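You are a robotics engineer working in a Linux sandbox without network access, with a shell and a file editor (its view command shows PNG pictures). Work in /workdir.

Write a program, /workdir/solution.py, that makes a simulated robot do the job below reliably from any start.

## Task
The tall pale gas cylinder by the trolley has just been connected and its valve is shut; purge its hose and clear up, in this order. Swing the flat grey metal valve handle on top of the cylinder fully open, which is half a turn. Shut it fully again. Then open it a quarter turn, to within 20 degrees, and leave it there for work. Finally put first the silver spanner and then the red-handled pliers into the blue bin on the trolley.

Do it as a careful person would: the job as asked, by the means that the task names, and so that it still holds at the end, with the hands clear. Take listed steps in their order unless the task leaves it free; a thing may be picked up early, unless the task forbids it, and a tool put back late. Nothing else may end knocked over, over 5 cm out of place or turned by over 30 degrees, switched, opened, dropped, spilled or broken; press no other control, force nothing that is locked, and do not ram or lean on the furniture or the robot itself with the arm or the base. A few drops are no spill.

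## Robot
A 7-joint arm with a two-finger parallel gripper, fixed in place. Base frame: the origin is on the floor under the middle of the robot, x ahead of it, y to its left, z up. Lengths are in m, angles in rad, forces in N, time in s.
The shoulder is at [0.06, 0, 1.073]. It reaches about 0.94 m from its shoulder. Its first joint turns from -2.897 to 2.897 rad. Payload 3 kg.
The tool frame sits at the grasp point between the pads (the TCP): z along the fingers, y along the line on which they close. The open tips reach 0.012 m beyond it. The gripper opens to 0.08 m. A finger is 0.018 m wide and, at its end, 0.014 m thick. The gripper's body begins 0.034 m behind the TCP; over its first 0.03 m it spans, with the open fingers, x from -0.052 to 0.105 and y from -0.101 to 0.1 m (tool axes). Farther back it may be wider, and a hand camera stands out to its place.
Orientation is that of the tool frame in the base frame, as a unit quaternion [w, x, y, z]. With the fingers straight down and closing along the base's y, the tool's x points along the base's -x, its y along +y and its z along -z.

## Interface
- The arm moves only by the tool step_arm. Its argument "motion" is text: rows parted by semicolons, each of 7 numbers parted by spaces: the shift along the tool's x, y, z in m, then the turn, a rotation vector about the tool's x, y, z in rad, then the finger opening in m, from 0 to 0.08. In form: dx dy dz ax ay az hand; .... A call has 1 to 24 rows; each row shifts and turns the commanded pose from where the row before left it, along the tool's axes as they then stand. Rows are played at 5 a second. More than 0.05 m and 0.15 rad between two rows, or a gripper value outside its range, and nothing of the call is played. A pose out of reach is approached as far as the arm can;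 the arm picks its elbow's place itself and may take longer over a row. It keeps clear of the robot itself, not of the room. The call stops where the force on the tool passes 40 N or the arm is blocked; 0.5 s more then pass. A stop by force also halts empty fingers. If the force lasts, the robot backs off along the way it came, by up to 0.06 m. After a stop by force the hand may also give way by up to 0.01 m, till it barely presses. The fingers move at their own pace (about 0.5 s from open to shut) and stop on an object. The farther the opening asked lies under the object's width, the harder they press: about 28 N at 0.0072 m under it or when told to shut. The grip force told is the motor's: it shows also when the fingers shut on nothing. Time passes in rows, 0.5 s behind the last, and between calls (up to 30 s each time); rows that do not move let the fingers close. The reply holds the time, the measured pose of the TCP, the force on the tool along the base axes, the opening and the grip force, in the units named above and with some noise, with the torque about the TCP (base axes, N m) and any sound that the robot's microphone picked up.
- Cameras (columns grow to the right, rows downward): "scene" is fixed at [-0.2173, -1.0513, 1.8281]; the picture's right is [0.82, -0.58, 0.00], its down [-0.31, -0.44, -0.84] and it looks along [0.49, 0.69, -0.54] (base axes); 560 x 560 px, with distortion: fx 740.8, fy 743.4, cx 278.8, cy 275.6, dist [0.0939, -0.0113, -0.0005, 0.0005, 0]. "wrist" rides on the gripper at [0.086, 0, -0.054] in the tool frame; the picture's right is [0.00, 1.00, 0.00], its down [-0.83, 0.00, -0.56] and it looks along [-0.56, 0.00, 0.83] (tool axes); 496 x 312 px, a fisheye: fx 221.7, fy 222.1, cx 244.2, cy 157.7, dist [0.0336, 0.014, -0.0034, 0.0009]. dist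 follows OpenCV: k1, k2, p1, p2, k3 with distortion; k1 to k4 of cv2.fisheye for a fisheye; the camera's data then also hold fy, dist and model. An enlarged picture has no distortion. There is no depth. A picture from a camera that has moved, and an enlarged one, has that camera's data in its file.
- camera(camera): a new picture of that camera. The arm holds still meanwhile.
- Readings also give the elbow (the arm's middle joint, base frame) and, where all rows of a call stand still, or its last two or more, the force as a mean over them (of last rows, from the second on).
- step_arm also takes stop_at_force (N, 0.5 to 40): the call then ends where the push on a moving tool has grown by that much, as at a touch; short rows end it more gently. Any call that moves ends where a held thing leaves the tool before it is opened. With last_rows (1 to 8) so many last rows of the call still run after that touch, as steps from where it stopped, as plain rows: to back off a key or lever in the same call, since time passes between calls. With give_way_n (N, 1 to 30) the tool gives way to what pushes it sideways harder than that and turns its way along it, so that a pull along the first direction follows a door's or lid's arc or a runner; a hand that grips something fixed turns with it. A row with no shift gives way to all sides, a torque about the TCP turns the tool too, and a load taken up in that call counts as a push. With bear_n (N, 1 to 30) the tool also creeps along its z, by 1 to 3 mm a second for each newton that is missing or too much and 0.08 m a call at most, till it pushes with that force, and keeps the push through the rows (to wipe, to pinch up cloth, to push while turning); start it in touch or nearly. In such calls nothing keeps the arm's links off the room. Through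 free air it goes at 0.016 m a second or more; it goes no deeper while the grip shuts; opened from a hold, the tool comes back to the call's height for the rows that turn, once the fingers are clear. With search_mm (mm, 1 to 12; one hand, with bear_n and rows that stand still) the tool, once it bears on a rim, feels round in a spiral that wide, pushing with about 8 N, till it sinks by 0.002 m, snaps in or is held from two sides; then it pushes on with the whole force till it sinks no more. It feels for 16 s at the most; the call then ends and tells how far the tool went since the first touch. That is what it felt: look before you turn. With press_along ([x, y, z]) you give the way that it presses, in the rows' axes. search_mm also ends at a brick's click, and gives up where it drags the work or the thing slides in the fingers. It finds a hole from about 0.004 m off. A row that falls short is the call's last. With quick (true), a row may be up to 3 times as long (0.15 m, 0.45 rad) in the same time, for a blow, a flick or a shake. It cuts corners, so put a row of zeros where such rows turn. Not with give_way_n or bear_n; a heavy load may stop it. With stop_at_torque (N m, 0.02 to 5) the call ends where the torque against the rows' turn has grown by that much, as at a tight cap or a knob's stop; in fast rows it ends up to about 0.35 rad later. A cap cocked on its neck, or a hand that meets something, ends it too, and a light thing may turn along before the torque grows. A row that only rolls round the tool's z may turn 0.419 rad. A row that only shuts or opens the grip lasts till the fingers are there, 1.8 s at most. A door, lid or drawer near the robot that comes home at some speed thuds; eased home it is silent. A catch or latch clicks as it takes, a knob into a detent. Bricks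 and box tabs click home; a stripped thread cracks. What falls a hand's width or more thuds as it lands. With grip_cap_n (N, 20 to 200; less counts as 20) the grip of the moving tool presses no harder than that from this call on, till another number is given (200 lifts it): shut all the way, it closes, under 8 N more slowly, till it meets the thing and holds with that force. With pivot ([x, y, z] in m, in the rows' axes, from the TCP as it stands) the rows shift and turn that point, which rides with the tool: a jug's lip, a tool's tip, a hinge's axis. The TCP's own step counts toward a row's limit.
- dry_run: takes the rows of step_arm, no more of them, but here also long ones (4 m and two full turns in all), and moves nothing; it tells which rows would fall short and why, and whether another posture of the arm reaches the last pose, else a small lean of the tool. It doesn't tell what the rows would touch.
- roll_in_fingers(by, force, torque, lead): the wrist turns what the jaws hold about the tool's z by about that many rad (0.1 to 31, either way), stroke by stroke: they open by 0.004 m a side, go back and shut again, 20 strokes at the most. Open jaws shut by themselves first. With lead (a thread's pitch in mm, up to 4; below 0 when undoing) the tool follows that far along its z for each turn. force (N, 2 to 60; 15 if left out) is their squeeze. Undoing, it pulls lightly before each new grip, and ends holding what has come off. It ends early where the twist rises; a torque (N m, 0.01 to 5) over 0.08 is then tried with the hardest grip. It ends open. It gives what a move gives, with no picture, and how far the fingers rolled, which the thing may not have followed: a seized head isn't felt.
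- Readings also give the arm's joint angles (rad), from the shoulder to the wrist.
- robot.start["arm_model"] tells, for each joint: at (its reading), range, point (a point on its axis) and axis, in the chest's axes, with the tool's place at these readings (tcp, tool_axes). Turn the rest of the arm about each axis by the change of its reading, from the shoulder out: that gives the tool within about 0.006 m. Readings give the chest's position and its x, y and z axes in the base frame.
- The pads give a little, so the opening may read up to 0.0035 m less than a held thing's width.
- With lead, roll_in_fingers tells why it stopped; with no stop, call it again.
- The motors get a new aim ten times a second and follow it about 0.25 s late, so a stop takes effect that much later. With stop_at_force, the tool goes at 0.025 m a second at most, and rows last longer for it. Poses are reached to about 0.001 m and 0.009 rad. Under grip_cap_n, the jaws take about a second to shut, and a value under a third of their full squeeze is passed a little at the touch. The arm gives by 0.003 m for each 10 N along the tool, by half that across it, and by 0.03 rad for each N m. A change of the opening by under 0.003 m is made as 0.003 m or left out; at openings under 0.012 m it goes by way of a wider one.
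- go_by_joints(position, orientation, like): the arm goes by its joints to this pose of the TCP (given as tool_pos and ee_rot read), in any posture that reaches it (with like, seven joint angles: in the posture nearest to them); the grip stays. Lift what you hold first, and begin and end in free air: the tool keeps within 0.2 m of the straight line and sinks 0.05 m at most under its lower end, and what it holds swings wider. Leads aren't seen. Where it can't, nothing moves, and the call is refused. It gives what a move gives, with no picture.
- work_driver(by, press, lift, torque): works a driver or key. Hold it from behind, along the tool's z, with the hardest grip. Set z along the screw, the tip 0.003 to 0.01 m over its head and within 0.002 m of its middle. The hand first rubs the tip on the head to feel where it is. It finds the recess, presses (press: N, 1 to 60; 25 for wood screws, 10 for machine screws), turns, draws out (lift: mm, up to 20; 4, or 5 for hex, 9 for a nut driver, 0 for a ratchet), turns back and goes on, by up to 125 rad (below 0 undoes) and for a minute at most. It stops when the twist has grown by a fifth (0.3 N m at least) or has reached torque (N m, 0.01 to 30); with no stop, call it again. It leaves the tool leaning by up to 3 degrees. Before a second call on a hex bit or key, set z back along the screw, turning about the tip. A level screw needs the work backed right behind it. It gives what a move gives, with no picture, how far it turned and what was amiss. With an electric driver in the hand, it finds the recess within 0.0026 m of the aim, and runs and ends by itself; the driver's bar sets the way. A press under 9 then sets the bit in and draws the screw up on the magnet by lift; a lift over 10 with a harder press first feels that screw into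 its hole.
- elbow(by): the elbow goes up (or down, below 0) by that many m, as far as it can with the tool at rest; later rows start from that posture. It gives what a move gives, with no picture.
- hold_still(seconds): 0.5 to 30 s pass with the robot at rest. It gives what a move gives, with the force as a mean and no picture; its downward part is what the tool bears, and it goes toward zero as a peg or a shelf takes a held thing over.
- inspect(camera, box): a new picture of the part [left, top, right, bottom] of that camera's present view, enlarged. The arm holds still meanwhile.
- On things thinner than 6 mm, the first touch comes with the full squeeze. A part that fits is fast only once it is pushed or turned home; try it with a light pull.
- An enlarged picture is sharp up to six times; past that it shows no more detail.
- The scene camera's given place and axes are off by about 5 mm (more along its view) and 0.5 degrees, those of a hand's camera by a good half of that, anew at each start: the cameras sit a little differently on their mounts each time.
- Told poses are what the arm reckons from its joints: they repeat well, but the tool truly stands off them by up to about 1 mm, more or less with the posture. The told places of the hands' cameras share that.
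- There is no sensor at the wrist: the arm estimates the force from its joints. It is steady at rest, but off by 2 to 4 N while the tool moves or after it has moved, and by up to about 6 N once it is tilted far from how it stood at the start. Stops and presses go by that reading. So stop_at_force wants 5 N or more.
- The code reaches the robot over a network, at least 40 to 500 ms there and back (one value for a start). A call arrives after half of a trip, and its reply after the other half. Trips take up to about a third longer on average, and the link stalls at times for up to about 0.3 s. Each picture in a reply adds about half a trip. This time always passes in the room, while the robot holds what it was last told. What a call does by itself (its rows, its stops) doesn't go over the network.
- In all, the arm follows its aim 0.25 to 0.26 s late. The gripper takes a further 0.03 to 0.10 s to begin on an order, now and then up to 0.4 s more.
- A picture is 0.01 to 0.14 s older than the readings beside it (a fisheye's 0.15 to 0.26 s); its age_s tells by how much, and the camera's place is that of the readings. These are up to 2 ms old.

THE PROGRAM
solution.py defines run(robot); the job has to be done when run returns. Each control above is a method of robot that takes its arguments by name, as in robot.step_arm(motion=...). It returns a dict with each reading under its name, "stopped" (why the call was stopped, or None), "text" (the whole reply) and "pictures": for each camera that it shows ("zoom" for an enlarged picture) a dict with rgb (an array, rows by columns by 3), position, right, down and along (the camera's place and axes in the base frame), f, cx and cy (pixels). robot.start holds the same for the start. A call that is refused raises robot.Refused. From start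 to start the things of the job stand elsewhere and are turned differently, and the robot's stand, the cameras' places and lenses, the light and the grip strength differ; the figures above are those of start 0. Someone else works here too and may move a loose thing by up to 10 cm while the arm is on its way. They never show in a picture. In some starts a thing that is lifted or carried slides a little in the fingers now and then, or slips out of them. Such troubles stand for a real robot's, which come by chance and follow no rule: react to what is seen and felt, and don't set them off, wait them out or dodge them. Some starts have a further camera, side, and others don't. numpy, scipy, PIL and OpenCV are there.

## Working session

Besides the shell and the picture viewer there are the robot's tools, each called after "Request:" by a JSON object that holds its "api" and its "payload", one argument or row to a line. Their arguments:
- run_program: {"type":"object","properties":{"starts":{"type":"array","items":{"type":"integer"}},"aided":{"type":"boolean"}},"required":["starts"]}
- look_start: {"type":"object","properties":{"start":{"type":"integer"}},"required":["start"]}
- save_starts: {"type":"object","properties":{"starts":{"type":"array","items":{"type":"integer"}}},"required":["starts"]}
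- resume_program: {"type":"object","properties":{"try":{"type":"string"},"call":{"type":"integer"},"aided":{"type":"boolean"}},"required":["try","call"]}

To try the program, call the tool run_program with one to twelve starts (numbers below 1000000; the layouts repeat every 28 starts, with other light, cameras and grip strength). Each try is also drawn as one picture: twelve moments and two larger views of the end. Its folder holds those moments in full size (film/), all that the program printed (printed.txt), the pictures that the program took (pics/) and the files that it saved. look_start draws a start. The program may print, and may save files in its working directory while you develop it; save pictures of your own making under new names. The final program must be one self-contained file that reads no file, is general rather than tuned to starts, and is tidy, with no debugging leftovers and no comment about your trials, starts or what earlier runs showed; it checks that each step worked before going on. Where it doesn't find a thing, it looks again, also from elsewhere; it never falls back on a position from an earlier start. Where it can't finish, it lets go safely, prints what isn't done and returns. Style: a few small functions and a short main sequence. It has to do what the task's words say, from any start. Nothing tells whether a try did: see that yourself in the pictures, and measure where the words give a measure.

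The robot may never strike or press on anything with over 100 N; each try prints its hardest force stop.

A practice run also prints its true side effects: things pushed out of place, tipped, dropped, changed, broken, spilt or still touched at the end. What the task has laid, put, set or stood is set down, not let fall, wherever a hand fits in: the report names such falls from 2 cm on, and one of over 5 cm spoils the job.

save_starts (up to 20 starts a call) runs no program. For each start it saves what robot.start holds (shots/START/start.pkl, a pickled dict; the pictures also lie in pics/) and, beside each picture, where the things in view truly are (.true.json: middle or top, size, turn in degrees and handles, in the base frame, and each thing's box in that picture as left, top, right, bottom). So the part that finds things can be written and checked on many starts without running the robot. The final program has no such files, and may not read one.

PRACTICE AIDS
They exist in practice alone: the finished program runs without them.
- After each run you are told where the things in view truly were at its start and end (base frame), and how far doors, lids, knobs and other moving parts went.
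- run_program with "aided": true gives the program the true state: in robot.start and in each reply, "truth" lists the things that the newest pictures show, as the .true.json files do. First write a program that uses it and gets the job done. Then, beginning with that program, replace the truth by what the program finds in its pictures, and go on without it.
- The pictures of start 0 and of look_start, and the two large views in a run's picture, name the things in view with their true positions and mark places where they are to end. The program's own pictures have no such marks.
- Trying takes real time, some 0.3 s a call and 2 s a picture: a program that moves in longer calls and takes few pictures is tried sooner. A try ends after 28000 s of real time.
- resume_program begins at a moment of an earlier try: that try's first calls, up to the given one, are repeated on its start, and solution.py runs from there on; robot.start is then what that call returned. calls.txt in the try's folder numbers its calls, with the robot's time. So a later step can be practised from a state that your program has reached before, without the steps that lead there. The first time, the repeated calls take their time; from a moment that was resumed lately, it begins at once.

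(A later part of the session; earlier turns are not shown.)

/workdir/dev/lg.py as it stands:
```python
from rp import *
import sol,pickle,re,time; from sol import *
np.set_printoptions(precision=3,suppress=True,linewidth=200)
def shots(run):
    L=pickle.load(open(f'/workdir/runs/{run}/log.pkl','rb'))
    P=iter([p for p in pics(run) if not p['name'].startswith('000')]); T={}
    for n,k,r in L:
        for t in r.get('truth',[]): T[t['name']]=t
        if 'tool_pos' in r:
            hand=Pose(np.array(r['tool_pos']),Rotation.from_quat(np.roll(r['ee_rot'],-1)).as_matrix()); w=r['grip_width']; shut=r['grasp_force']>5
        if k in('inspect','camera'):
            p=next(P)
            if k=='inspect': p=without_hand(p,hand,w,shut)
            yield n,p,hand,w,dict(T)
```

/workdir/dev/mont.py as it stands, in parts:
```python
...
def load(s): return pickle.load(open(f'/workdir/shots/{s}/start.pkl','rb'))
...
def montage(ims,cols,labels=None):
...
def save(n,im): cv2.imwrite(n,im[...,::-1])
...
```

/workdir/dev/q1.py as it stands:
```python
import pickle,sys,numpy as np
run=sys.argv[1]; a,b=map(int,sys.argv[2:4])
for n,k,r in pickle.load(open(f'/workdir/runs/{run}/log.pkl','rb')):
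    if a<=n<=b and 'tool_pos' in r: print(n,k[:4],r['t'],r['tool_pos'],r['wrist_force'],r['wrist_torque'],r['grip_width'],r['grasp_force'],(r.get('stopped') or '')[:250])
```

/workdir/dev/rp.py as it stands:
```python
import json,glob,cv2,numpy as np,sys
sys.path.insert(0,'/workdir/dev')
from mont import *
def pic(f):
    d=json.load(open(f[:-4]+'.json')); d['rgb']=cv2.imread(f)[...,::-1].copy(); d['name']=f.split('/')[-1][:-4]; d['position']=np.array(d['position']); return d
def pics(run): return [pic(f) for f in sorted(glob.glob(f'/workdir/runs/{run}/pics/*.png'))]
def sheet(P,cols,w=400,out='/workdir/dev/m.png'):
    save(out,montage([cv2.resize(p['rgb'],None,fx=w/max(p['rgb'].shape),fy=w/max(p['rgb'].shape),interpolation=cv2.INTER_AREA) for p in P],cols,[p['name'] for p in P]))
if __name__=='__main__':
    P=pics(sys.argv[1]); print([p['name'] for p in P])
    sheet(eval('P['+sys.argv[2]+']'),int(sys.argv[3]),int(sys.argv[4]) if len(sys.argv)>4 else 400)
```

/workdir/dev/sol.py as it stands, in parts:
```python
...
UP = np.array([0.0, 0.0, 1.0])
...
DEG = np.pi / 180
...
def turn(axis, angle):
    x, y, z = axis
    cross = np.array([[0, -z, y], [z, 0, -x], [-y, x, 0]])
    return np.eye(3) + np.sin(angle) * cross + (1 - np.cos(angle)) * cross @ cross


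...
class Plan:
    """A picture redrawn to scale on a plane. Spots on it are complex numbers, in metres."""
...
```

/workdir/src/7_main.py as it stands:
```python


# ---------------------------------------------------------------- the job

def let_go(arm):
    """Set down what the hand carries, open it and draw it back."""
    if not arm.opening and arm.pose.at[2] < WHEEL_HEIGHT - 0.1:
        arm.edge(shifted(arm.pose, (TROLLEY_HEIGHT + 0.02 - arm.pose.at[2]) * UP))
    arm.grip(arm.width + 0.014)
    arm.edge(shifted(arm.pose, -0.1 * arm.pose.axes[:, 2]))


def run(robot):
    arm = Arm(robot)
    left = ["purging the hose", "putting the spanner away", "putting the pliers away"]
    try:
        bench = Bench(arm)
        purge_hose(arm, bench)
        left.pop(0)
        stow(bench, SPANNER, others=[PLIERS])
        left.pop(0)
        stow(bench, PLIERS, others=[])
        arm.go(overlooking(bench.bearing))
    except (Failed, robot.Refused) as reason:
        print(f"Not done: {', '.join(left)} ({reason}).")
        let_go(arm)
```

Request:
{"api": "run_program", "payload": {
  "starts": [71,72,73,74,75,76],
  "aided": true
}}

```text
start 71: the program ran to its end; ended at 539 s after 282 calls; force stops 0; side effects: none; picture: runs/029_start71/film.png
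truly, at the start (base frame, m): gas cylinder valve middle [0.632, -0.42, 1.391], turned to 0.0 degrees (shut 0.0, open 180.0); spanner middle [0.461, 0.137, 0.853], turned -40.0 degrees; parts bin middle [0.21, 0.549, 0.911], turned -164.0 degrees; pliers middle [0.375, 0.031, 0.857], turned 109.0 degrees
truly, at the end (base frame, m): gas cylinder valve middle [0.632, -0.42, 1.391], turned to 90.2 degrees (shut 0.0, open 180.0); spanner middle [0.228, 0.486, 0.909], turned 17.0 degrees; parts bin middle [0.21, 0.549, 0.911], turned -164.0 degrees; pliers middle [0.194, 0.551, 0.92], turned 16.0 degrees
truly, parts that move: gas cylinder valve turns from 0 (shut) to 180 (open) degrees: 0 at the start, 0 to 180 on the way, 90.2 at the end
purge_hose ! #153; pick_up ! #181 spanner (-0.052 180 -12) True w0.0119; lower_into_bin ! #192 (-1, 0.068) True z0.961 w0.0119; shows_in_bin ! #200 True; pick_up ! #225 pliers (-0.025 0 0) True w0.0540; lay_down ! #233 [0.364 0.238 0.863] y-135 w0.0540; shows_in_bin ! #241 False; pick_up ! #262 pliers (-0.053 180 -12) True w0.0544; lower_into_bin ! #273 (-1, -0.018) True z0.950 w0.0544; shows_in_bin ! #281 True

start 72: the program ran to its end; ended at 575 s after 315 calls; force stops 2, the hardest at 40 N; side effects: none; picture: runs/029_start72/film.png
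truly, at the start (base frame, m): gas cylinder valve middle [0.703, -0.42, 1.391], turned to 0.0 degrees (shut 0.0, open 180.0); spanner middle [0.594, 0.069, 0.853], turned -18.0 degrees; parts bin middle [0.244, 0.274, 0.911], turned -2.0 degrees; pliers middle [0.435, -0.006, 0.857], turned -37.0 degrees
truly, at the end (base frame, m): gas cylinder valve middle [0.703, -0.42, 1.391], turned to 90.2 degrees (shut 0.0, open 180.0); spanner middle [0.247, 0.341, 0.909], turned -1.0 degrees; parts bin middle [0.246, 0.273, 0.911], turned -1.0 degrees; pliers middle [0.244, 0.244, 0.909], turned 0.0 degrees
truly, parts that move: gas cylinder valve turns from 0 (shut) to 180 (open) degrees: 0 at the start, 0 to 180 on the way, 90.2 at the end
purge_hose ! #147; pick_up ! #173 spanner (-0.052 180 -12) True w0.0121; lower_into_bin ! #184 (1, 0.068) True z0.960 w0.0121; shows_in_bin ! #192 True; stop! 210 stopped in row 3: the force on the tool passed its limit at 40 N (the  [0.3954, 0.0307, 0.862] [-1.1, -0.2, 0.8]; stop! 211 stopped in row 1: the force on the tool passed its limit at 40 N (the  [0.3954, 0.0305, 0.8616] [-0.6, -0.5, 0.1]; pick_up ! #216 pliers (-0.053 180 0) True w0.0546; stop! 217 the held thing left the tool; the commanded pose is now the measured o [0.4349, 0.2453, 1.1039] [-2.2, 4.9, -1.9]; ! 217 {'heard': 'thud'}; shun ! #217 at [0.435 0.245 1.104]; lower_into_bin ! #217 (1, -0.018) False z1.104 w0.0000; shows_in_bin ! #227 False; pick_up ! #247 pliers (0.000 180 0) True w0.0490; lay_down ! #255 [0.526 0.462 0.862] y-45 w0.0480; shows_in_bin ! #263 False; pick_up ! #275 pliers (-0.053 180 -12) False w0.0763; pick_up ! #294 pliers (-0.053 180 -12) True w0.0542; lower_into_bin ! #306 (1, -0.018) True z0.958 w0.0542; shows_in_bin ! #314 True

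start 73: the program ran to its end; ended at 1423 s after 696 calls; force stops 0; side effects: spanner was dropped, not set down; spanner was let fall 13 cm into its place; picture: runs/029_start73/film.png
truly, at the start (base frame, m): gas cylinder valve middle [0.668, -0.456, 1.391], turned to 0.0 degrees (shut 0.0, open 180.0); spanner middle [0.687, 0.159, 0.853], turned -65.0 degrees; parts bin middle [0.477, 0.496, 0.911], turned -3.0 degrees; pliers middle [0.451, 0.136, 0.857], turned -60.0 degrees
truly, at the end (base frame, m): gas cylinder valve middle [0.668, -0.456, 1.391], turned to 89.0 degrees (shut 0.0, open 180.0); spanner middle [0.334, 0.311, 0.861], turned 109.0 degrees; parts bin middle [0.477, 0.496, 0.911], turned -3.0 degrees; pliers middle [0.451, 0.136, 0.857], turned -60.0 degrees
truly, parts that move: gas cylinder valve turns from 0 (shut) to 180 (open) degrees: 0 at the start, 0 to 180 on the way, 89 at the end
e ! #165; stop! 194 stopped in row 11: the held thing left the tool; the commanded pose is [0.6571, 0.2071, 1.0179] [0.2, 0.1, 0.3]; pick_up ! #196 spanner (-0.052 180 0) False w0.0000; shows_in_bin ! #204 False; shun ! #221 at [0.639 0.221 0.867]; slide_free ! #222 spanner (0.000 -90 0); shows_in_bin ! #228 False; stop! 253 stopped in row 9: the held thing left the tool; the commanded pose is  [0.544, 0.2183, 0.9915] [0.4, -0.8, 0.9]; pick_up ! #255 spanner (-0.052 180 -12) False w0.0000; shows_in_bin ! #263 False; stop! 284 stopped in row 9: the held thing left the tool; the commanded pose is  [0.4952, 0.2086, 0.9882] [0.5, -1.2, -0.8]; pick_up ! #286 spanner (-0.052 180 -12) False w0.0000; shows_in_bin ! #294 False; pick_up ! #317 spanner (0.000 180 0) True w0.0129; lay_down ! #325 [0.238 0.436 0.862] y-45 w0.0126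; shows_in_bin ! #333 False; stop! 360 stopped in row 1: the held thing left the tool; the commanded pose is  [0.2793, 0.4031, 1.0396] [0.2, -0.8, -0.7]; pick_up ! #361 spanner (-0.052 180 -12) False w0.0000; shows_in_bin ! #369 False; shows_in_bin ! #380 False; pick_up ! #389 spanner (-0.052 180 -12) False w0.0340; shows_in_bin ! #395 False; shows_in_bin ! #406 False; pick_up ! #415 spanner (-0.052 180 -12) False w0.0340; shows_in_bin ! #421 False; shows_in_bin ! #432 False; pick_up ! #441 spanner (-0.052 180 -12) False w0.0340; shows_in_bin ! #447 False; shows_in_bin ! #458 False; pick_up ! #467 spanner (-0.052 180 -12) False w0.0340; shows_in_bin ! #473 False; shows_in_bin ! #484 False; pick_up ! #493 spanner (-0.052 180 -12) False w0.0340; shows_in_bin ! #499 False; shows_in_bin ! #510 False; pick_up ! #519 spanner (-0.052 180 -12) False w0.0340; shows_in_bin ! #525 False; shows_in_bin ! #536 False; pick_up ! #545 spanner (-0.052 180 -12) False w0.0340; shows_in_bin ! #551 False; shows_in_bin ! #562 False; pick_up ! #571 spanner (-0.052 180 -12) False w0.0340; shows_in_bin ! #577 False; shows_in_bin ! #588 False; pick_up ! #597 spanner (-0.052 180 -12) False w0.0340; shows_in_bin ! #603 False; shows_in_bin ! #614 False; pick_up ! #623 spanner (-0.052 180 -12) False w0.0340; shows_in_bin ! #629 False; shows_in_bin ! #640 False; pick_up ! #649 spanner (-0.052 180 -12) False w0.0340; shows_in_bin ! #655 False; shows_in_bin ! #666 False; pick_up ! #675 spanner (-0.052 180 -12) False w0.0340; shows_in_bin ! #681 False; shows_in_bin ! #692 False; Not done: putting the spanner away, putting the pliers away (the spanner can't be got into the bin).

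start 74: the program ran to its end; ended at 57 s after 36 calls; force stops 0; side effects: none; picture: runs/029_start74/film.png
truly, at the start (base frame, m): gas cylinder valve middle [0.703, -0.42, 1.391], turned to 0.0 degrees (shut 0.0, open 180.0); spanner middle [0.591, 0.187, 0.853], turned -52.0 degrees; parts bin middle [0.285, 0.383, 0.911], turned -155.0 degrees; pliers middle [0.474, 0.115, 0.857], turned -39.0 degrees
truly, at the end (base frame, m): gas cylinder valve middle [0.703, -0.42, 1.391], turned to 51.7 degrees (shut 0.0, open 180.0); spanner middle [0.591, 0.187, 0.853], turned -52.0 degrees; parts bin middle [0.285, 0.383, 0.911], turned -155.0 degrees; pliers middle [0.474, 0.115, 0.857], turned -39.0 degrees
truly, parts that move: gas cylinder valve turns from 0 (shut) to 180 (open) degrees: 0 at the start, 0 to 51.7 on the way, 51.7 at the end
Not done: purging the hose, putting the spanner away, putting the pliers away (the wheel's spokes can't be made out).

start 75: the program ran to its end; ended at 492 s after 254 calls; force stops 0; side effects: none; picture: runs/029_start75/film.png
truly, at the start (base frame, m): gas cylinder valve middle [0.703, -0.42, 1.391], turned to 0.0 degrees (shut 0.0, open 180.0); spanner middle [0.629, 0.307, 0.853], turned -68.0 degrees; parts bin middle [0.489, 0.551, 0.911], turned 160.0 degrees; pliers middle [0.551, 0.198, 0.857], turned 135.0 degrees
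truly, at the end (base frame, m): gas cylinder valve middle [0.703, -0.42, 1.391], turned to 90.5 degrees (shut 0.0, open 180.0); spanner middle [0.473, 0.485, 0.909], turned -21.0 degrees; parts bin middle [0.496, 0.548, 0.911], turned 161.0 degrees; pliers middle [0.498, 0.56, 0.909], turned -19.0 degrees
truly, parts that move: gas cylinder valve turns from 0 (shut) to 180 (open) degrees: 0 at the start, 0 to 180 on the way, 90.5 at the end
purge_hose ! #159; pick_up ! #191 spanner (-0.052 0 32) True w0.0120; lower_into_bin ! #202 (-1, 0.068) True z0.951 w0.0119; shows_in_bin ! #210 True; pick_up ! #234 pliers (-0.053 180 -12) True w0.0547; lower_into_bin ! #245 (-1, -0.018) True z0.956 w0.0546; shows_in_bin ! #253 True

start 76: the program ran to its end; ended at 452 s after 240 calls; force stops 0; side effects: none; picture: runs/029_start76/film.png
truly, at the start (base frame, m): gas cylinder valve middle [0.668, -0.456, 1.391], turned to 0.0 degrees (shut 0.0, open 180.0); spanner middle [0.53, 0.15, 0.853], turned 9.0 degrees; parts bin middle [0.338, 0.356, 0.911], turned 48.0 degrees; pliers middle [0.505, -0.051, 0.857], turned -60.0 degrees
truly, at the end (base frame, m): gas cylinder valve middle [0.668, -0.456, 1.391], turned to 89.5 degrees (shut 0.0, open 180.0); spanner middle [0.273, 0.386, 0.922], turned 49.0 degrees; parts bin middle [0.34, 0.357, 0.911], turned 48.0 degrees; pliers middle [0.356, 0.34, 0.909], turned 50.0 degrees
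truly, parts that move: gas cylinder valve turns from 0 (shut) to 180 (open) degrees: 0 at the start, 0 to 180 on the way, 89.5 at the end
purge_hose ! #153; pick_up ! #179 spanner (-0.052 180 -12) True w0.0119; stop! 185 stopped in row 14: the held thing left the tool; the commanded pose is [0.2572, 0.368, 1.0543] [-0.2, 1.6, 0.9]; shun ! #185 at [0.257 0.368 1.054]; lower_into_bin ! #185 (1, 0.068) False z1.054 w0.0000; shows_in_bin ! #195 True; pick_up ! #219 pliers (-0.053 180 -12) True w0.0546; lower_into_bin ! #231 (1, -0.018) True z0.961 w0.0546; shows_in_bin ! #239 True
```

```bash
cd /workdir && cat runs/029_start74/log.txt; python dev/q1.py 029_start74 14 36 | cut -c1-170; sed -n '/pick_up ! #361/,/#415/p' runs/029_start73/log.txt | grep -v fit_bin | cut -c1-150; grep inhand runs/029_start71/log.txt | tail -1; cd dev; python rp.py 029_start74 -8: 4 300 >/dev/null
```

```text
fit_bin #2 0.95 [0.281 0.377 0.911] y-155 true [0.285, 0.383, 0.911] y-155.0 t0 [0.849, 0.974]
fit_wheel 0.64 [ 0.714 -0.416  1.391]
fit_wheel 0.67 [ 0.708 -0.416  1.391]
fit_wheel 0.65 [ 0.708 -0.416  1.391]
fit_spokes 0.66
stop 18 stopped in row 6: the force on the tool changed by as much as was aske [0.705, -0.4152, 1.3933] [-1.2, -7.4, 1.0]
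fit_spokes 0.67
stroke #24 29 26.8 26.8
fit_spokes 0.30
fit_spokes 0.30
fit_spokes 0.31
Not done: purging the hose, putting the spanner away, putting the pliers away (the wheel's spokes can't be made out).
15 hold 19.3 [0.6736, -0.3936, 1.4323] [0.6, -4.3, 1.2] [0.33, -0.01, 0.3] 0.08 0.0 
17 step 25.0 [0.699, -0.412, 1.4016] [-2.8, -4.0, 5.0] [-0.05, 0.32, -0.05] 0.08 0.0 
18 step 26.9 [0.705, -0.4152, 1.3933] [-1.2, -7.4, 1.0] [0.11, 0.09, 0.26] 0.08 0.1 stopped in row 6: the force on the tool changed by as much as was asked; the commanded
19 step 28.3 [0.7036, -0.413, 1.3964] [-2.5, -6.7, -2.9] [0.06, -0.13, -0.08] 0.08 0.7 
20 step 30.1 [0.6996, -0.4165, 1.397] [-3.0, -4.5, 0.3] [0.12, 0.06, -0.24] 0.0692 27.5 
21 step 33.0 [0.6973, -0.4183, 1.3971] [-3.6, -11.8, 0.2] [-0.05, 0.24, -0.12] 0.0685 25.8 
22 step 36.0 [0.6973, -0.4184, 1.3971] [0.6, -3.5, 0.1] [0.29, 0.17, 0.08] 0.08 0.0 
23 hold 37.1 [0.6973, -0.4184, 1.3971] [0.6, -3.5, 0.1] [0.29, 0.17, 0.08] 0.08 0.1 
25 step 39.3 [0.7015, -0.4127, 1.3968] [0.7, -2.7, 0.6] [0.13, -0.08, 0.16] 0.08 0.2 
26 step 41.1 [0.6987, -0.4154, 1.3966] [-4.7, -4.6, 1.8] [0.1, -0.08, -0.03] 0.0713 28.4 
27 step 44.0 [0.697, -0.4184, 1.3967] [-4.7, -3.9, 0.8] [0.33, -0.01, -0.22] 0.0713 27.8 
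28 step 46.2 [0.697, -0.4184, 1.3967] [0.8, -2.0, 1.0] [0.15, 0.06, 0.01] 0.08 0.0 
29 hold 47.4 [0.697, -0.4184, 1.3967] [0.8, -2.0, 1.0] [0.15, 0.06, 0.0] 0.08 0.1 
31 hold 48.8 [0.697, -0.4184, 1.3967] [0.8, -2.0, 1.0] [0.14, 0.06, 0.01] 0.08 0.1 
33 hold 50.2 [0.697, -0.4184, 1.3967] [0.8, -2.0, 0.9] [0.14, 0.06, 0.01] 0.08 0.0 
35 step 52.2 [0.697, -0.4184, 1.3967] [0.8, -1.9, 0.9] [0.14, 0.05, 0.0] 0.08 0.0 
36 step 56.8 [0.6305, -0.395, 1.4676] [-0.2, -3.7, -0.1] [0.32, -0.08, 0.14] 0.08 0.1 
pick_up ! #361 spanner (-0.052 180 -12) False w0.0000
inhand #362 w0.0000 z1.040 tilt 90 rel [0.139 0.028 0.153] foot [0.843, 0.879]
find_clutter [array([0.726, 0.307, 0.883])]
shows_in_bin ! #369 False
fit_tool #369 spanner 0.32 [0.335 0.289 0.853] y112 h0.015 true [0.334, 0.311, 0.861] y109.0 t90 [0.843, 0.879]
fit_tool #371 spanner 0.27 [0.336 0.299 0.853] y108 h0.015 true [0.334, 0.311, 0.861] y109.0 t90 [0.843, 0.879]
fit_tool #371 pliers 0.68 [0.46  0.127 0.857] y-59 h0.028 true [0.451, 0.136, 0.857] y-60.0 t1 [0.847, 0.866]
fit_tool #373 pliers 0.66 [0.46  0.128 0.857] y-59 h0.028 true [0.451, 0.136, 0.857] y-60.0 t1 [0.847, 0.866]
shows_in_bin ! #380 False
fit_tool #380 spanner 0.35 [0.333 0.317 0.853] y110 h0.015 true [0.334, 0.311, 0.861] y109.0 t90 [0.843, 0.879]
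fit_tool #382 spanner 0.39 [0.333 0.318 0.853] y110 h0.015 true [0.334, 0.311, 0.861] y109.0 t90 [0.843, 0.879]
fit_tool #389 spanner 0.34 [0.337 0.302 0.853] y112 h0.015 true [0.334, 0.311, 0.861] y109.0 t90 [0.843, 0.879]
pick_up ! #389 spanner (-0.052 180 -12) False w0.0340
find_clutter [array([0.726, 0.304, 0.883])]
shows_in_bin ! #395 False
fit_tool #395 spanner 0.31 [0.336 0.276 0.853] y109 h0.015 true [0.334, 0.311, 0.861] y109.0 t90 [0.843, 0.879]
fit_tool #397 spanner 0.27 [0.335 0.299 0.853] y109 h0.015 true [0.334, 0.311, 0.861] y109.0 t90 [0.843, 0.879]
fit_tool #397 pliers 0.69 [0.461 0.127 0.857] y-59 h0.028 true [0.451, 0.136, 0.857] y-60.0 t1 [0.847, 0.866]
fit_tool #399 pliers 0.65 [0.46  0.128 0.857] y-59 h0.028 true [0.451, 0.136, 0.857] y-60.0 t1 [0.847, 0.866]
shows_in_bin ! #406 False
fit_tool #406 spanner 0.39 [0.333 0.316 0.853] y110 h0.015 true [0.334, 0.311, 0.861] y109.0 t90 [0.843, 0.879]
fit_tool #408 spanner 0.39 [0.333 0.319 0.853] y110 h0.015 true [0.334, 0.311, 0.861] y109.0 t90 [0.843, 0.879]
fit_tool #415 spanner 0.33 [0.337 0.302 0.853] y112 h0.015 true [0.334, 0.311, 0.861] y109.0 t90 [0.843, 0.879]
inhand #274 w0.0544 z0.950 tilt 48 rel [-0.029 -0.007  0.017] foot [0.851, 0.99]
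```

View /workdir/dev/m.png

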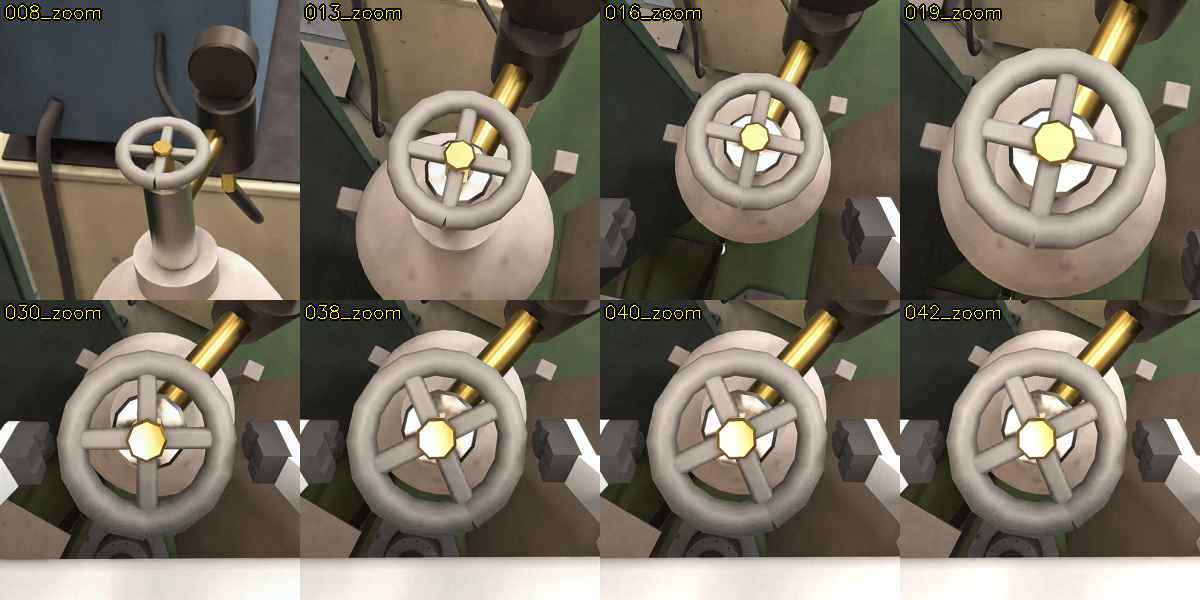

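```bash
cd /workdir/dev && cat > o1.py <<'E'
from lg import *
ims=[];lab=[]
for n,p,hand,w,T in shots('029_start73'):
    if n in (367,371,378,382,389,335):
        t=T['spanner']
        pl=Plan(p,[*t['centre'][:2],.853],.12,.0004,turn(UP,t['yaw']*DEG)); im=pl.rgb.astype(np.uint8)[200:400].copy()
        ims.append(im);lab.append(n)
save('m.png',montage(ims,2,lab))
E
python o1.py; cd ..; python - <<'E'
import pickle
for run,name,a,b in (('029_start71','pliers',258,277),('029_start76','spanner',178,196)):
    L=pickle.load(open(f'/workdir/runs/{run}/log.pkl','rb'))
    for n,k,r in L:
        t=[t for t in r.get('truth',[]) if t['name']==name]
        if a<=n<=b and k in('step_arm','go_by_joints'): print('  ',n,k[:4],r.get('tool_pos'),r.get('wrist_force'),r.get('grip_width'),*([t[0][a] for a in ('centre','yaw','tilt','foot_top_z')] if t else []))
E
grep inhand runs/029_start71/log.txt | tail -2
```

```text
   258 step [0.3692, 0.243, 0.8639] [-2.5, 0.4, 0.3] 0.077 [0.34, 0.226, 0.857] -136.0 1 [0.847, 0.866]
   259 step [0.3691, 0.2432, 0.8639] [-2.4, 0.4, 0.3] 0.0544 [0.341, 0.226, 0.857] -136.0 1 [0.847, 0.866]
   260 step [0.3683, 0.2423, 1.0391] [-3.1, 0.7, -2.5] 0.0544 [0.34, 0.225, 1.032] -136.0 1 [1.023, 1.041]
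   262 step [0.3684, 0.2423, 1.0388] [-3.2, 0.6, -2.5] 0.0544 [0.34, 0.225, 1.032] -136.0 1 [1.023, 1.04]
   263 go_b [0.3496, 0.3938, 1.1194] [-1.6, -0.5, -1.4] 0.0544 [0.328, 0.372, 1.105] -121.0 12 [1.08, 1.131]
   264 go_b [0.35, 0.3933, 1.1193] [-1.8, 0.0, -2.9] 0.0544 [0.38, 0.387, 1.105] 2.0 12 [1.079, 1.131]
   265 go_b [0.1488, 0.5562, 1.1213] [-2.2, -0.3, -0.7] 0.0544 [0.168, 0.553, 1.093] 16.0 44 [1.027, 1.159]
   268 step [0.1543, 0.547, 1.0323] [-1.4, -0.5, 1.6] 0.0544 [0.173, 0.544, 1.004] 16.0 44 [0.938, 1.07]
   271 step [0.1637, 0.5506, 0.998] [-2.8, 0.3, -0.7] 0.0544 [0.183, 0.548, 0.97] 16.0 45 [0.903, 1.036]
   272 step [0.1723, 0.5527, 0.9637] [-2.1, 0.0, 0.9] 0.0544 [0.191, 0.55, 0.935] 16.0 45 [0.869, 1.002]
   273 step [0.1766, 0.5538, 0.95] [-2.0, -1.7, -0.2] 0.0544 [0.194, 0.551, 0.92] 16.0 48 [0.851, 0.99]
   275 step [0.1764, 0.5538, 0.9501] [-2.0, -1.7, 2.0] 0.0684 [0.194, 0.551, 0.92] 16.0 48 [0.851, 0.99]
   276 step [0.1757, 0.5533, 1.0396] [-0.6, -1.1, 0.0] 0.0684 [0.194, 0.551, 0.92] 16.0 48 [0.851, 0.99]
   277 go_b [0.2258, 0.2229, 1.5301] [-2.2, 0.2, -0.1] 0.0684 [0.194, 0.551, 0.92] 16.0 48 [0.851, 0.99]
   179 step [0.4888, 0.1422, 1.039] [1.0, 0.0, -0.8] 0.0119 [0.533, 0.15, 1.027] 9.0 1 [1.021, 1.033]
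   180 go_b [0.446, 0.3036, 1.1193] [0.1, -1.0, -1.2] 0.0119 [0.482, 0.323, 1.098] 27.0 13 [1.073, 1.122]
   181 go_b [0.446, 0.3033, 1.1188] [0.3, -0.8, -1.2] 0.0119 [0.482, 0.323, 1.097] 28.0 13 [1.073, 1.121]
   182 go_b [0.2575, 0.367, 1.1196] [0.4, 2.9, -0.5] 0.0119 [0.273, 0.385, 1.079] 49.0 45 [1.015, 1.144]
   185 step [0.2572, 0.368, 1.0543] [-0.2, 1.6, 0.9] 0.0 [0.271, 0.385, 0.922] 49.0 51 [0.852, 0.992]
   187 step [0.2573, 0.3679, 1.0545] [-0.3, 1.6, 0.9] 0.0 [0.271, 0.385, 0.922] 49.0 51 [0.852, 0.992]
   189 step [0.2572, 0.3679, 1.0545] [-0.3, 1.7, 0.8] 0.014 [0.271, 0.385, 0.922] 49.0 51 [0.852, 0.992]
   190 step [0.2572, 0.3679, 1.0545] [-0.3, 1.8, 0.9] 0.014 [0.271, 0.385, 0.922] 49.0 51 [0.852, 0.992]
   191 go_b [0.2798, 0.1701, 1.5305] [0.3, -0.9, -1.7] 0.014 [0.271, 0.385, 0.922] 49.0 51 [0.852, 0.992]
   196 go_b [0.2799, 0.1706, 1.5298] [0.5, -0.8, -1.7] 0.014 [0.271, 0.385, 0.922] 49.0 51 [0.852, 0.992]
inhand #261 w0.0544 z1.039 tilt 1 rel [-0.03  -0.007  0.014] foot [1.023, 1.041]
inhand #274 w0.0544 z0.950 tilt 48 rel [-0.029 -0.007  0.017] foot [0.851, 0.99]
```

View /workdir/dev/m.png

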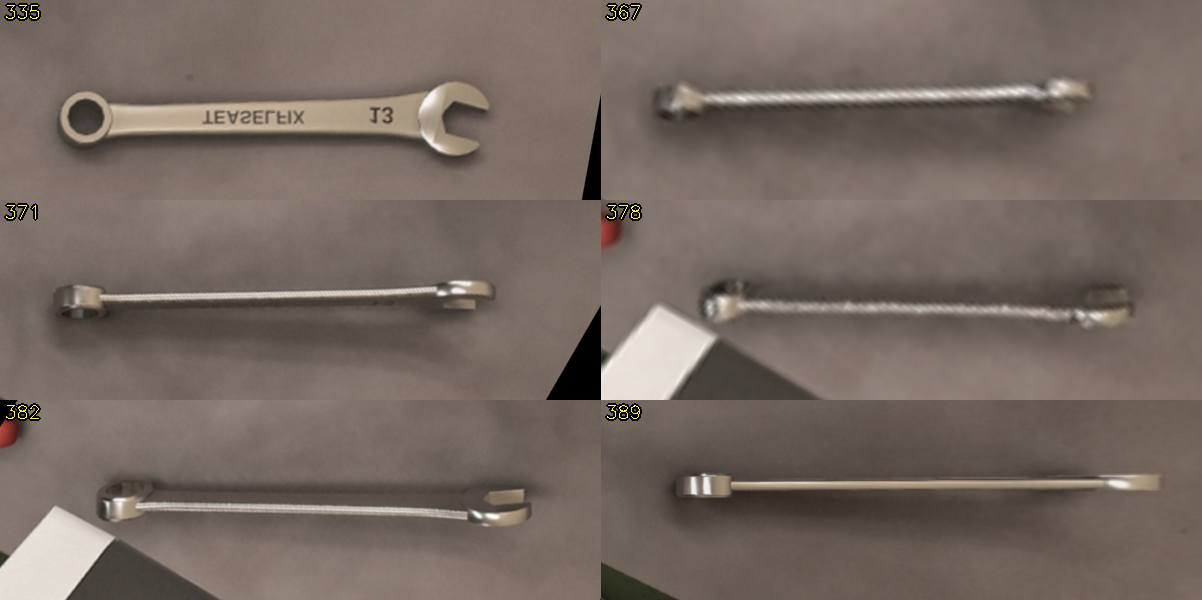

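```bash
cd /workdir/dev; ls; wc -l src/*; cat src/1_head.py src/2_vision.py
```

```text
b1.py
b2.py
b3.py
b4.py
build.sh
c1.py
cam.py
dbg.py
ed.py
fit.py
kin.py
lg.py
m.png
mk.sh
mont.py
o1.py
o2.py
o3.py
p1.py
p2.py
pk.py
q1.py
res.py
room.png
rp.py
scene0.png
scene12.png
scene24.png
side.png
sol.py
src_bak1
src_bak2
t1.py
t2.py
t3.py
t4.py
t5.py
v1.py
w1.py
w2.py
wrist.png
x1.py
x2.py
x3.py
x4.py
x5.py
x6.py
xlib.pywc: 'src/*': No such file or directory
cat: src/1_head.py: No such file or directory
cat: src/2_vision.py: No such file or directory
```

```bash
cd /workdir/dev; cat src/3_arm.py src/4_valve.py
```

```text
cat: src/3_arm.py: No such file or directory
cat: src/4_valve.py: No such file or directory
```

```bash
cd /workdir/dev; cat src/5_bench.py
```

```text
cat: src/5_bench.py: No such file or directory
```

```bash
cd /workdir/dev; cat src/6_tools.py src/7_main.py; cat dbg.py t4.py t5.py build.sh ed.py
```

```text
np.set_printoptions(precision=3, suppress=True, linewidth=200)
def logged(owner, name, fmt):
    f = owner[name] if isinstance(owner, dict) else getattr(owner, name)
    def g(*a, **k):
        r = f(*a, **k); t = fmt(r, *a)
        if t is not None: print(name, t)
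        return r
    if isinstance(owner, dict): owner[name] = g
    else: setattr(owner, name, g)
import sys, io, pickle
TRUTH = {}
class Spy:
    def __init__(s, r): s.r = r; s.n = 0; s.start = r.start; s.Refused = r.Refused; s.log = []
    def __getattr__(s, k):
        def f(**kw):
            s.n += 1
            try: r = getattr(s.r, k)(**kw)
            except s.r.Refused as e:
                print('!REFUSED', s.n, k, e); raise
            for t in r.get('truth', []): TRUTH[t['name']] = t
            s.log.append((s.n, k, {a: b for a, b in r.items() if a != 'pictures'}))
            if r.get('stopped'): print('stop' + '!' * ('as much as was' not in r['stopped']), s.n, str(r['stopped'])[:70], r['tool_pos'], r['wrist_force'])
            extra = {a: b for a, b in r.items() if 'sound' in a or 'heard' in a}
            if extra: print('!', s.n, extra)
            return r
        return f
def tr(name):
    t = TRUTH.get(name)
    return '' if not t else 'true %s y%s t%s %s' % (t['centre'], t['yaw'], t['tilt'], t['foot_top_z'])
def ps(p): return '%s y%.0f' % (p.at, heading(p.axes[:, 0]) / DEG)
def gs(g): return '(%.3f %.0f %.0f)' % (g.hand.at[0], heading(g.hand.axes[:, 0]) / DEG, np.arcsin(g.hand.axes[2, 0]) / DEG)
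logged(globals(), 'fit_tool', lambda r, plan, tool, *a: '#%d %s %.2f %s h%.3f %s' % (SPY.n, tool.name, r[0], ps(r[1]), r[1].half[1], tr(tool.name)))
logged(globals(), 'fit_bin', lambda r, *a: '#%d %.2f %s %s' % (SPY.n, r[0], ps(r[1]), tr('parts bin')))
logged(globals(), 'find_clutter', lambda r, *a: [b.at for b in r])
logged(globals(), 'pick_up', lambda r, b, t, g: '! #%d %s %s %s w%.4f' % (SPY.n, t.name, gs(g), r, b.arm.width))
logged(globals(), 'lower_into_bin', lambda r, b, t, g, p: '! #%d %s %s z%.3f w%.4f' % (SPY.n, tuple(p), r, b.arm.pose.at[2], b.arm.width))
logged(globals(), 'lay_down', lambda r, b, t, g: '! #%d %s w%.4f' % (SPY.n, ps(b.arm.pose), b.arm.width))
logged(globals(), 'slide_free', lambda r, b, t, g: '! #%d %s %s' % (SPY.n, t.name, gs(g)))
logged(globals(), 'squeeze_shut', lambda r, b, t, g: '! #%d %s w%.4f' % (SPY.n, gs(g), b.arm.width))
logged(Bench, 'shun', lambda r, b, p: '! #%d at %s' % (SPY.n, b.arm.pose.at))
logged(globals(), 'shows_in_bin', lambda r, *a: '! #%d %s' % (SPY.n, r))
logged(globals(), 'fit_wheel', lambda r, *a: '%.2f %s' % r)
logged(globals(), 'fit_spokes', lambda r, *a: '%.2f' % r[0])
logged(Valve, 'stroke', lambda r, v, by: '#%d %.0f %.1f %.1f' % (SPY.n, by/DEG, r/DEG, v.angle/DEG))
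logged(globals(), 'purge_hose', lambda r, *a: '! #%d' % SPY.n)
def _dump(r, b, tool, picture, near, reach):
    if 0: pickle.dump((tool.name, picture, near, reach, tuple(b.top), dict(TRUTH)), open('see_%03d_%s.pkl' % (SPY.n, tool.name), 'wb'))
logged(Bench, 'see_tool', _dump)
_grip = Arm.grip
def grip(self, opening, **k):
    if self.opening == 0 and self.pose.at[2] < 1.2 and TRUTH:
        self.robot.camera(camera='wrist')
        t = max((TRUTH[n] for n in ('spanner', 'pliers') if n in TRUTH), key=lambda t: -np.linalg.norm(t['centre'] - self.pose.at))
        print('inhand #%d w%.4f z%.3f tilt %s rel %s foot %s' % (SPY.n, self.width, self.pose.at[2], t['tilt'], to_frame(self.pose, t['centre']), t['foot_top_z']))
    return _grip(self, opening, **k)
Arm.grip = grip
def debug(body):
    def run(robot):
        global SPY
        SPY = Spy(robot); out = sys.stdout; sys.stdout = buf = io.StringIO()
        try: body(SPY)
        except Exception:
            import traceback; print('!CRASH', traceback.format_exc()[-400:].replace('\n', ' '))
        finally:
            sys.stdout = out; open('log.txt', 'w').write(buf.getvalue()); pickle.dump(SPY.log, open('log.pkl', 'wb'))
            print('; '.join(l for l in buf.getvalue().split('\n') if '!' in l or 'Not done' in l))
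    return run
def resumed(robot):
    robot.start['pictures'] = robot.camera(camera='wrist')['pictures']
    arm = Arm(robot); arm.opening = 0.0 if robot.start['grasp_force'] > 5 else arm.width
    return arm
def state(arm, label, name='spanner'):
    arm.robot.camera(camera='wrist'); t = TRUTH[name]
    print('!', label, 'w%.4f z%.4f tilt %s rel %s f%s' % (arm.width, arm.pose.at[2], t['tilt'], to_frame(arm.pose, t['centre']), SPY.log[-2][2].get('grasp_force')), '\n')
run = debug(run)
@debug
def run(robot):
    arm = resumed(robot); rise(arm); arm.go(overlooking(.7)); bench = Bench(arm)
    try: stow(bench, PLIERS, [])
    except Failed as e: print('Not done', e)
#!/bin/sh
# usage: build.sh [test-name]   (no argument: clean build)
set -e
cd /workdir; cat src/[0-9]_*.py > dev/sol.py
if [ -n "$1" ]; then cat dev/sol.py dev/dbg.py dev/$1.py > solution.py; else cp dev/sol.py solution.py; fi
python -c "import runpy; runpy.run_path('solution.py')['run']" && echo built $1
def sub(f,a,b,n=1):
    p='/workdir/src/'+f; s=open(p).read(); assert s.count(a)>=1,(f,a); assert n!=1 or s.count(a)==1,(f,a,s.count(a)); open(p,'w').write(s.replace(a,b))
def between(f,a,b,new):
    p='/workdir/src/'+f; s=open(p).read(); i=s.index(a); j=s.index(b,i+1) if b else len(s); open(p,'w').write(s[:i]+new+s[j:])cat: src/6_tools.py: No such file or directory
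cat: src/7_main.py: No such file or directory
```

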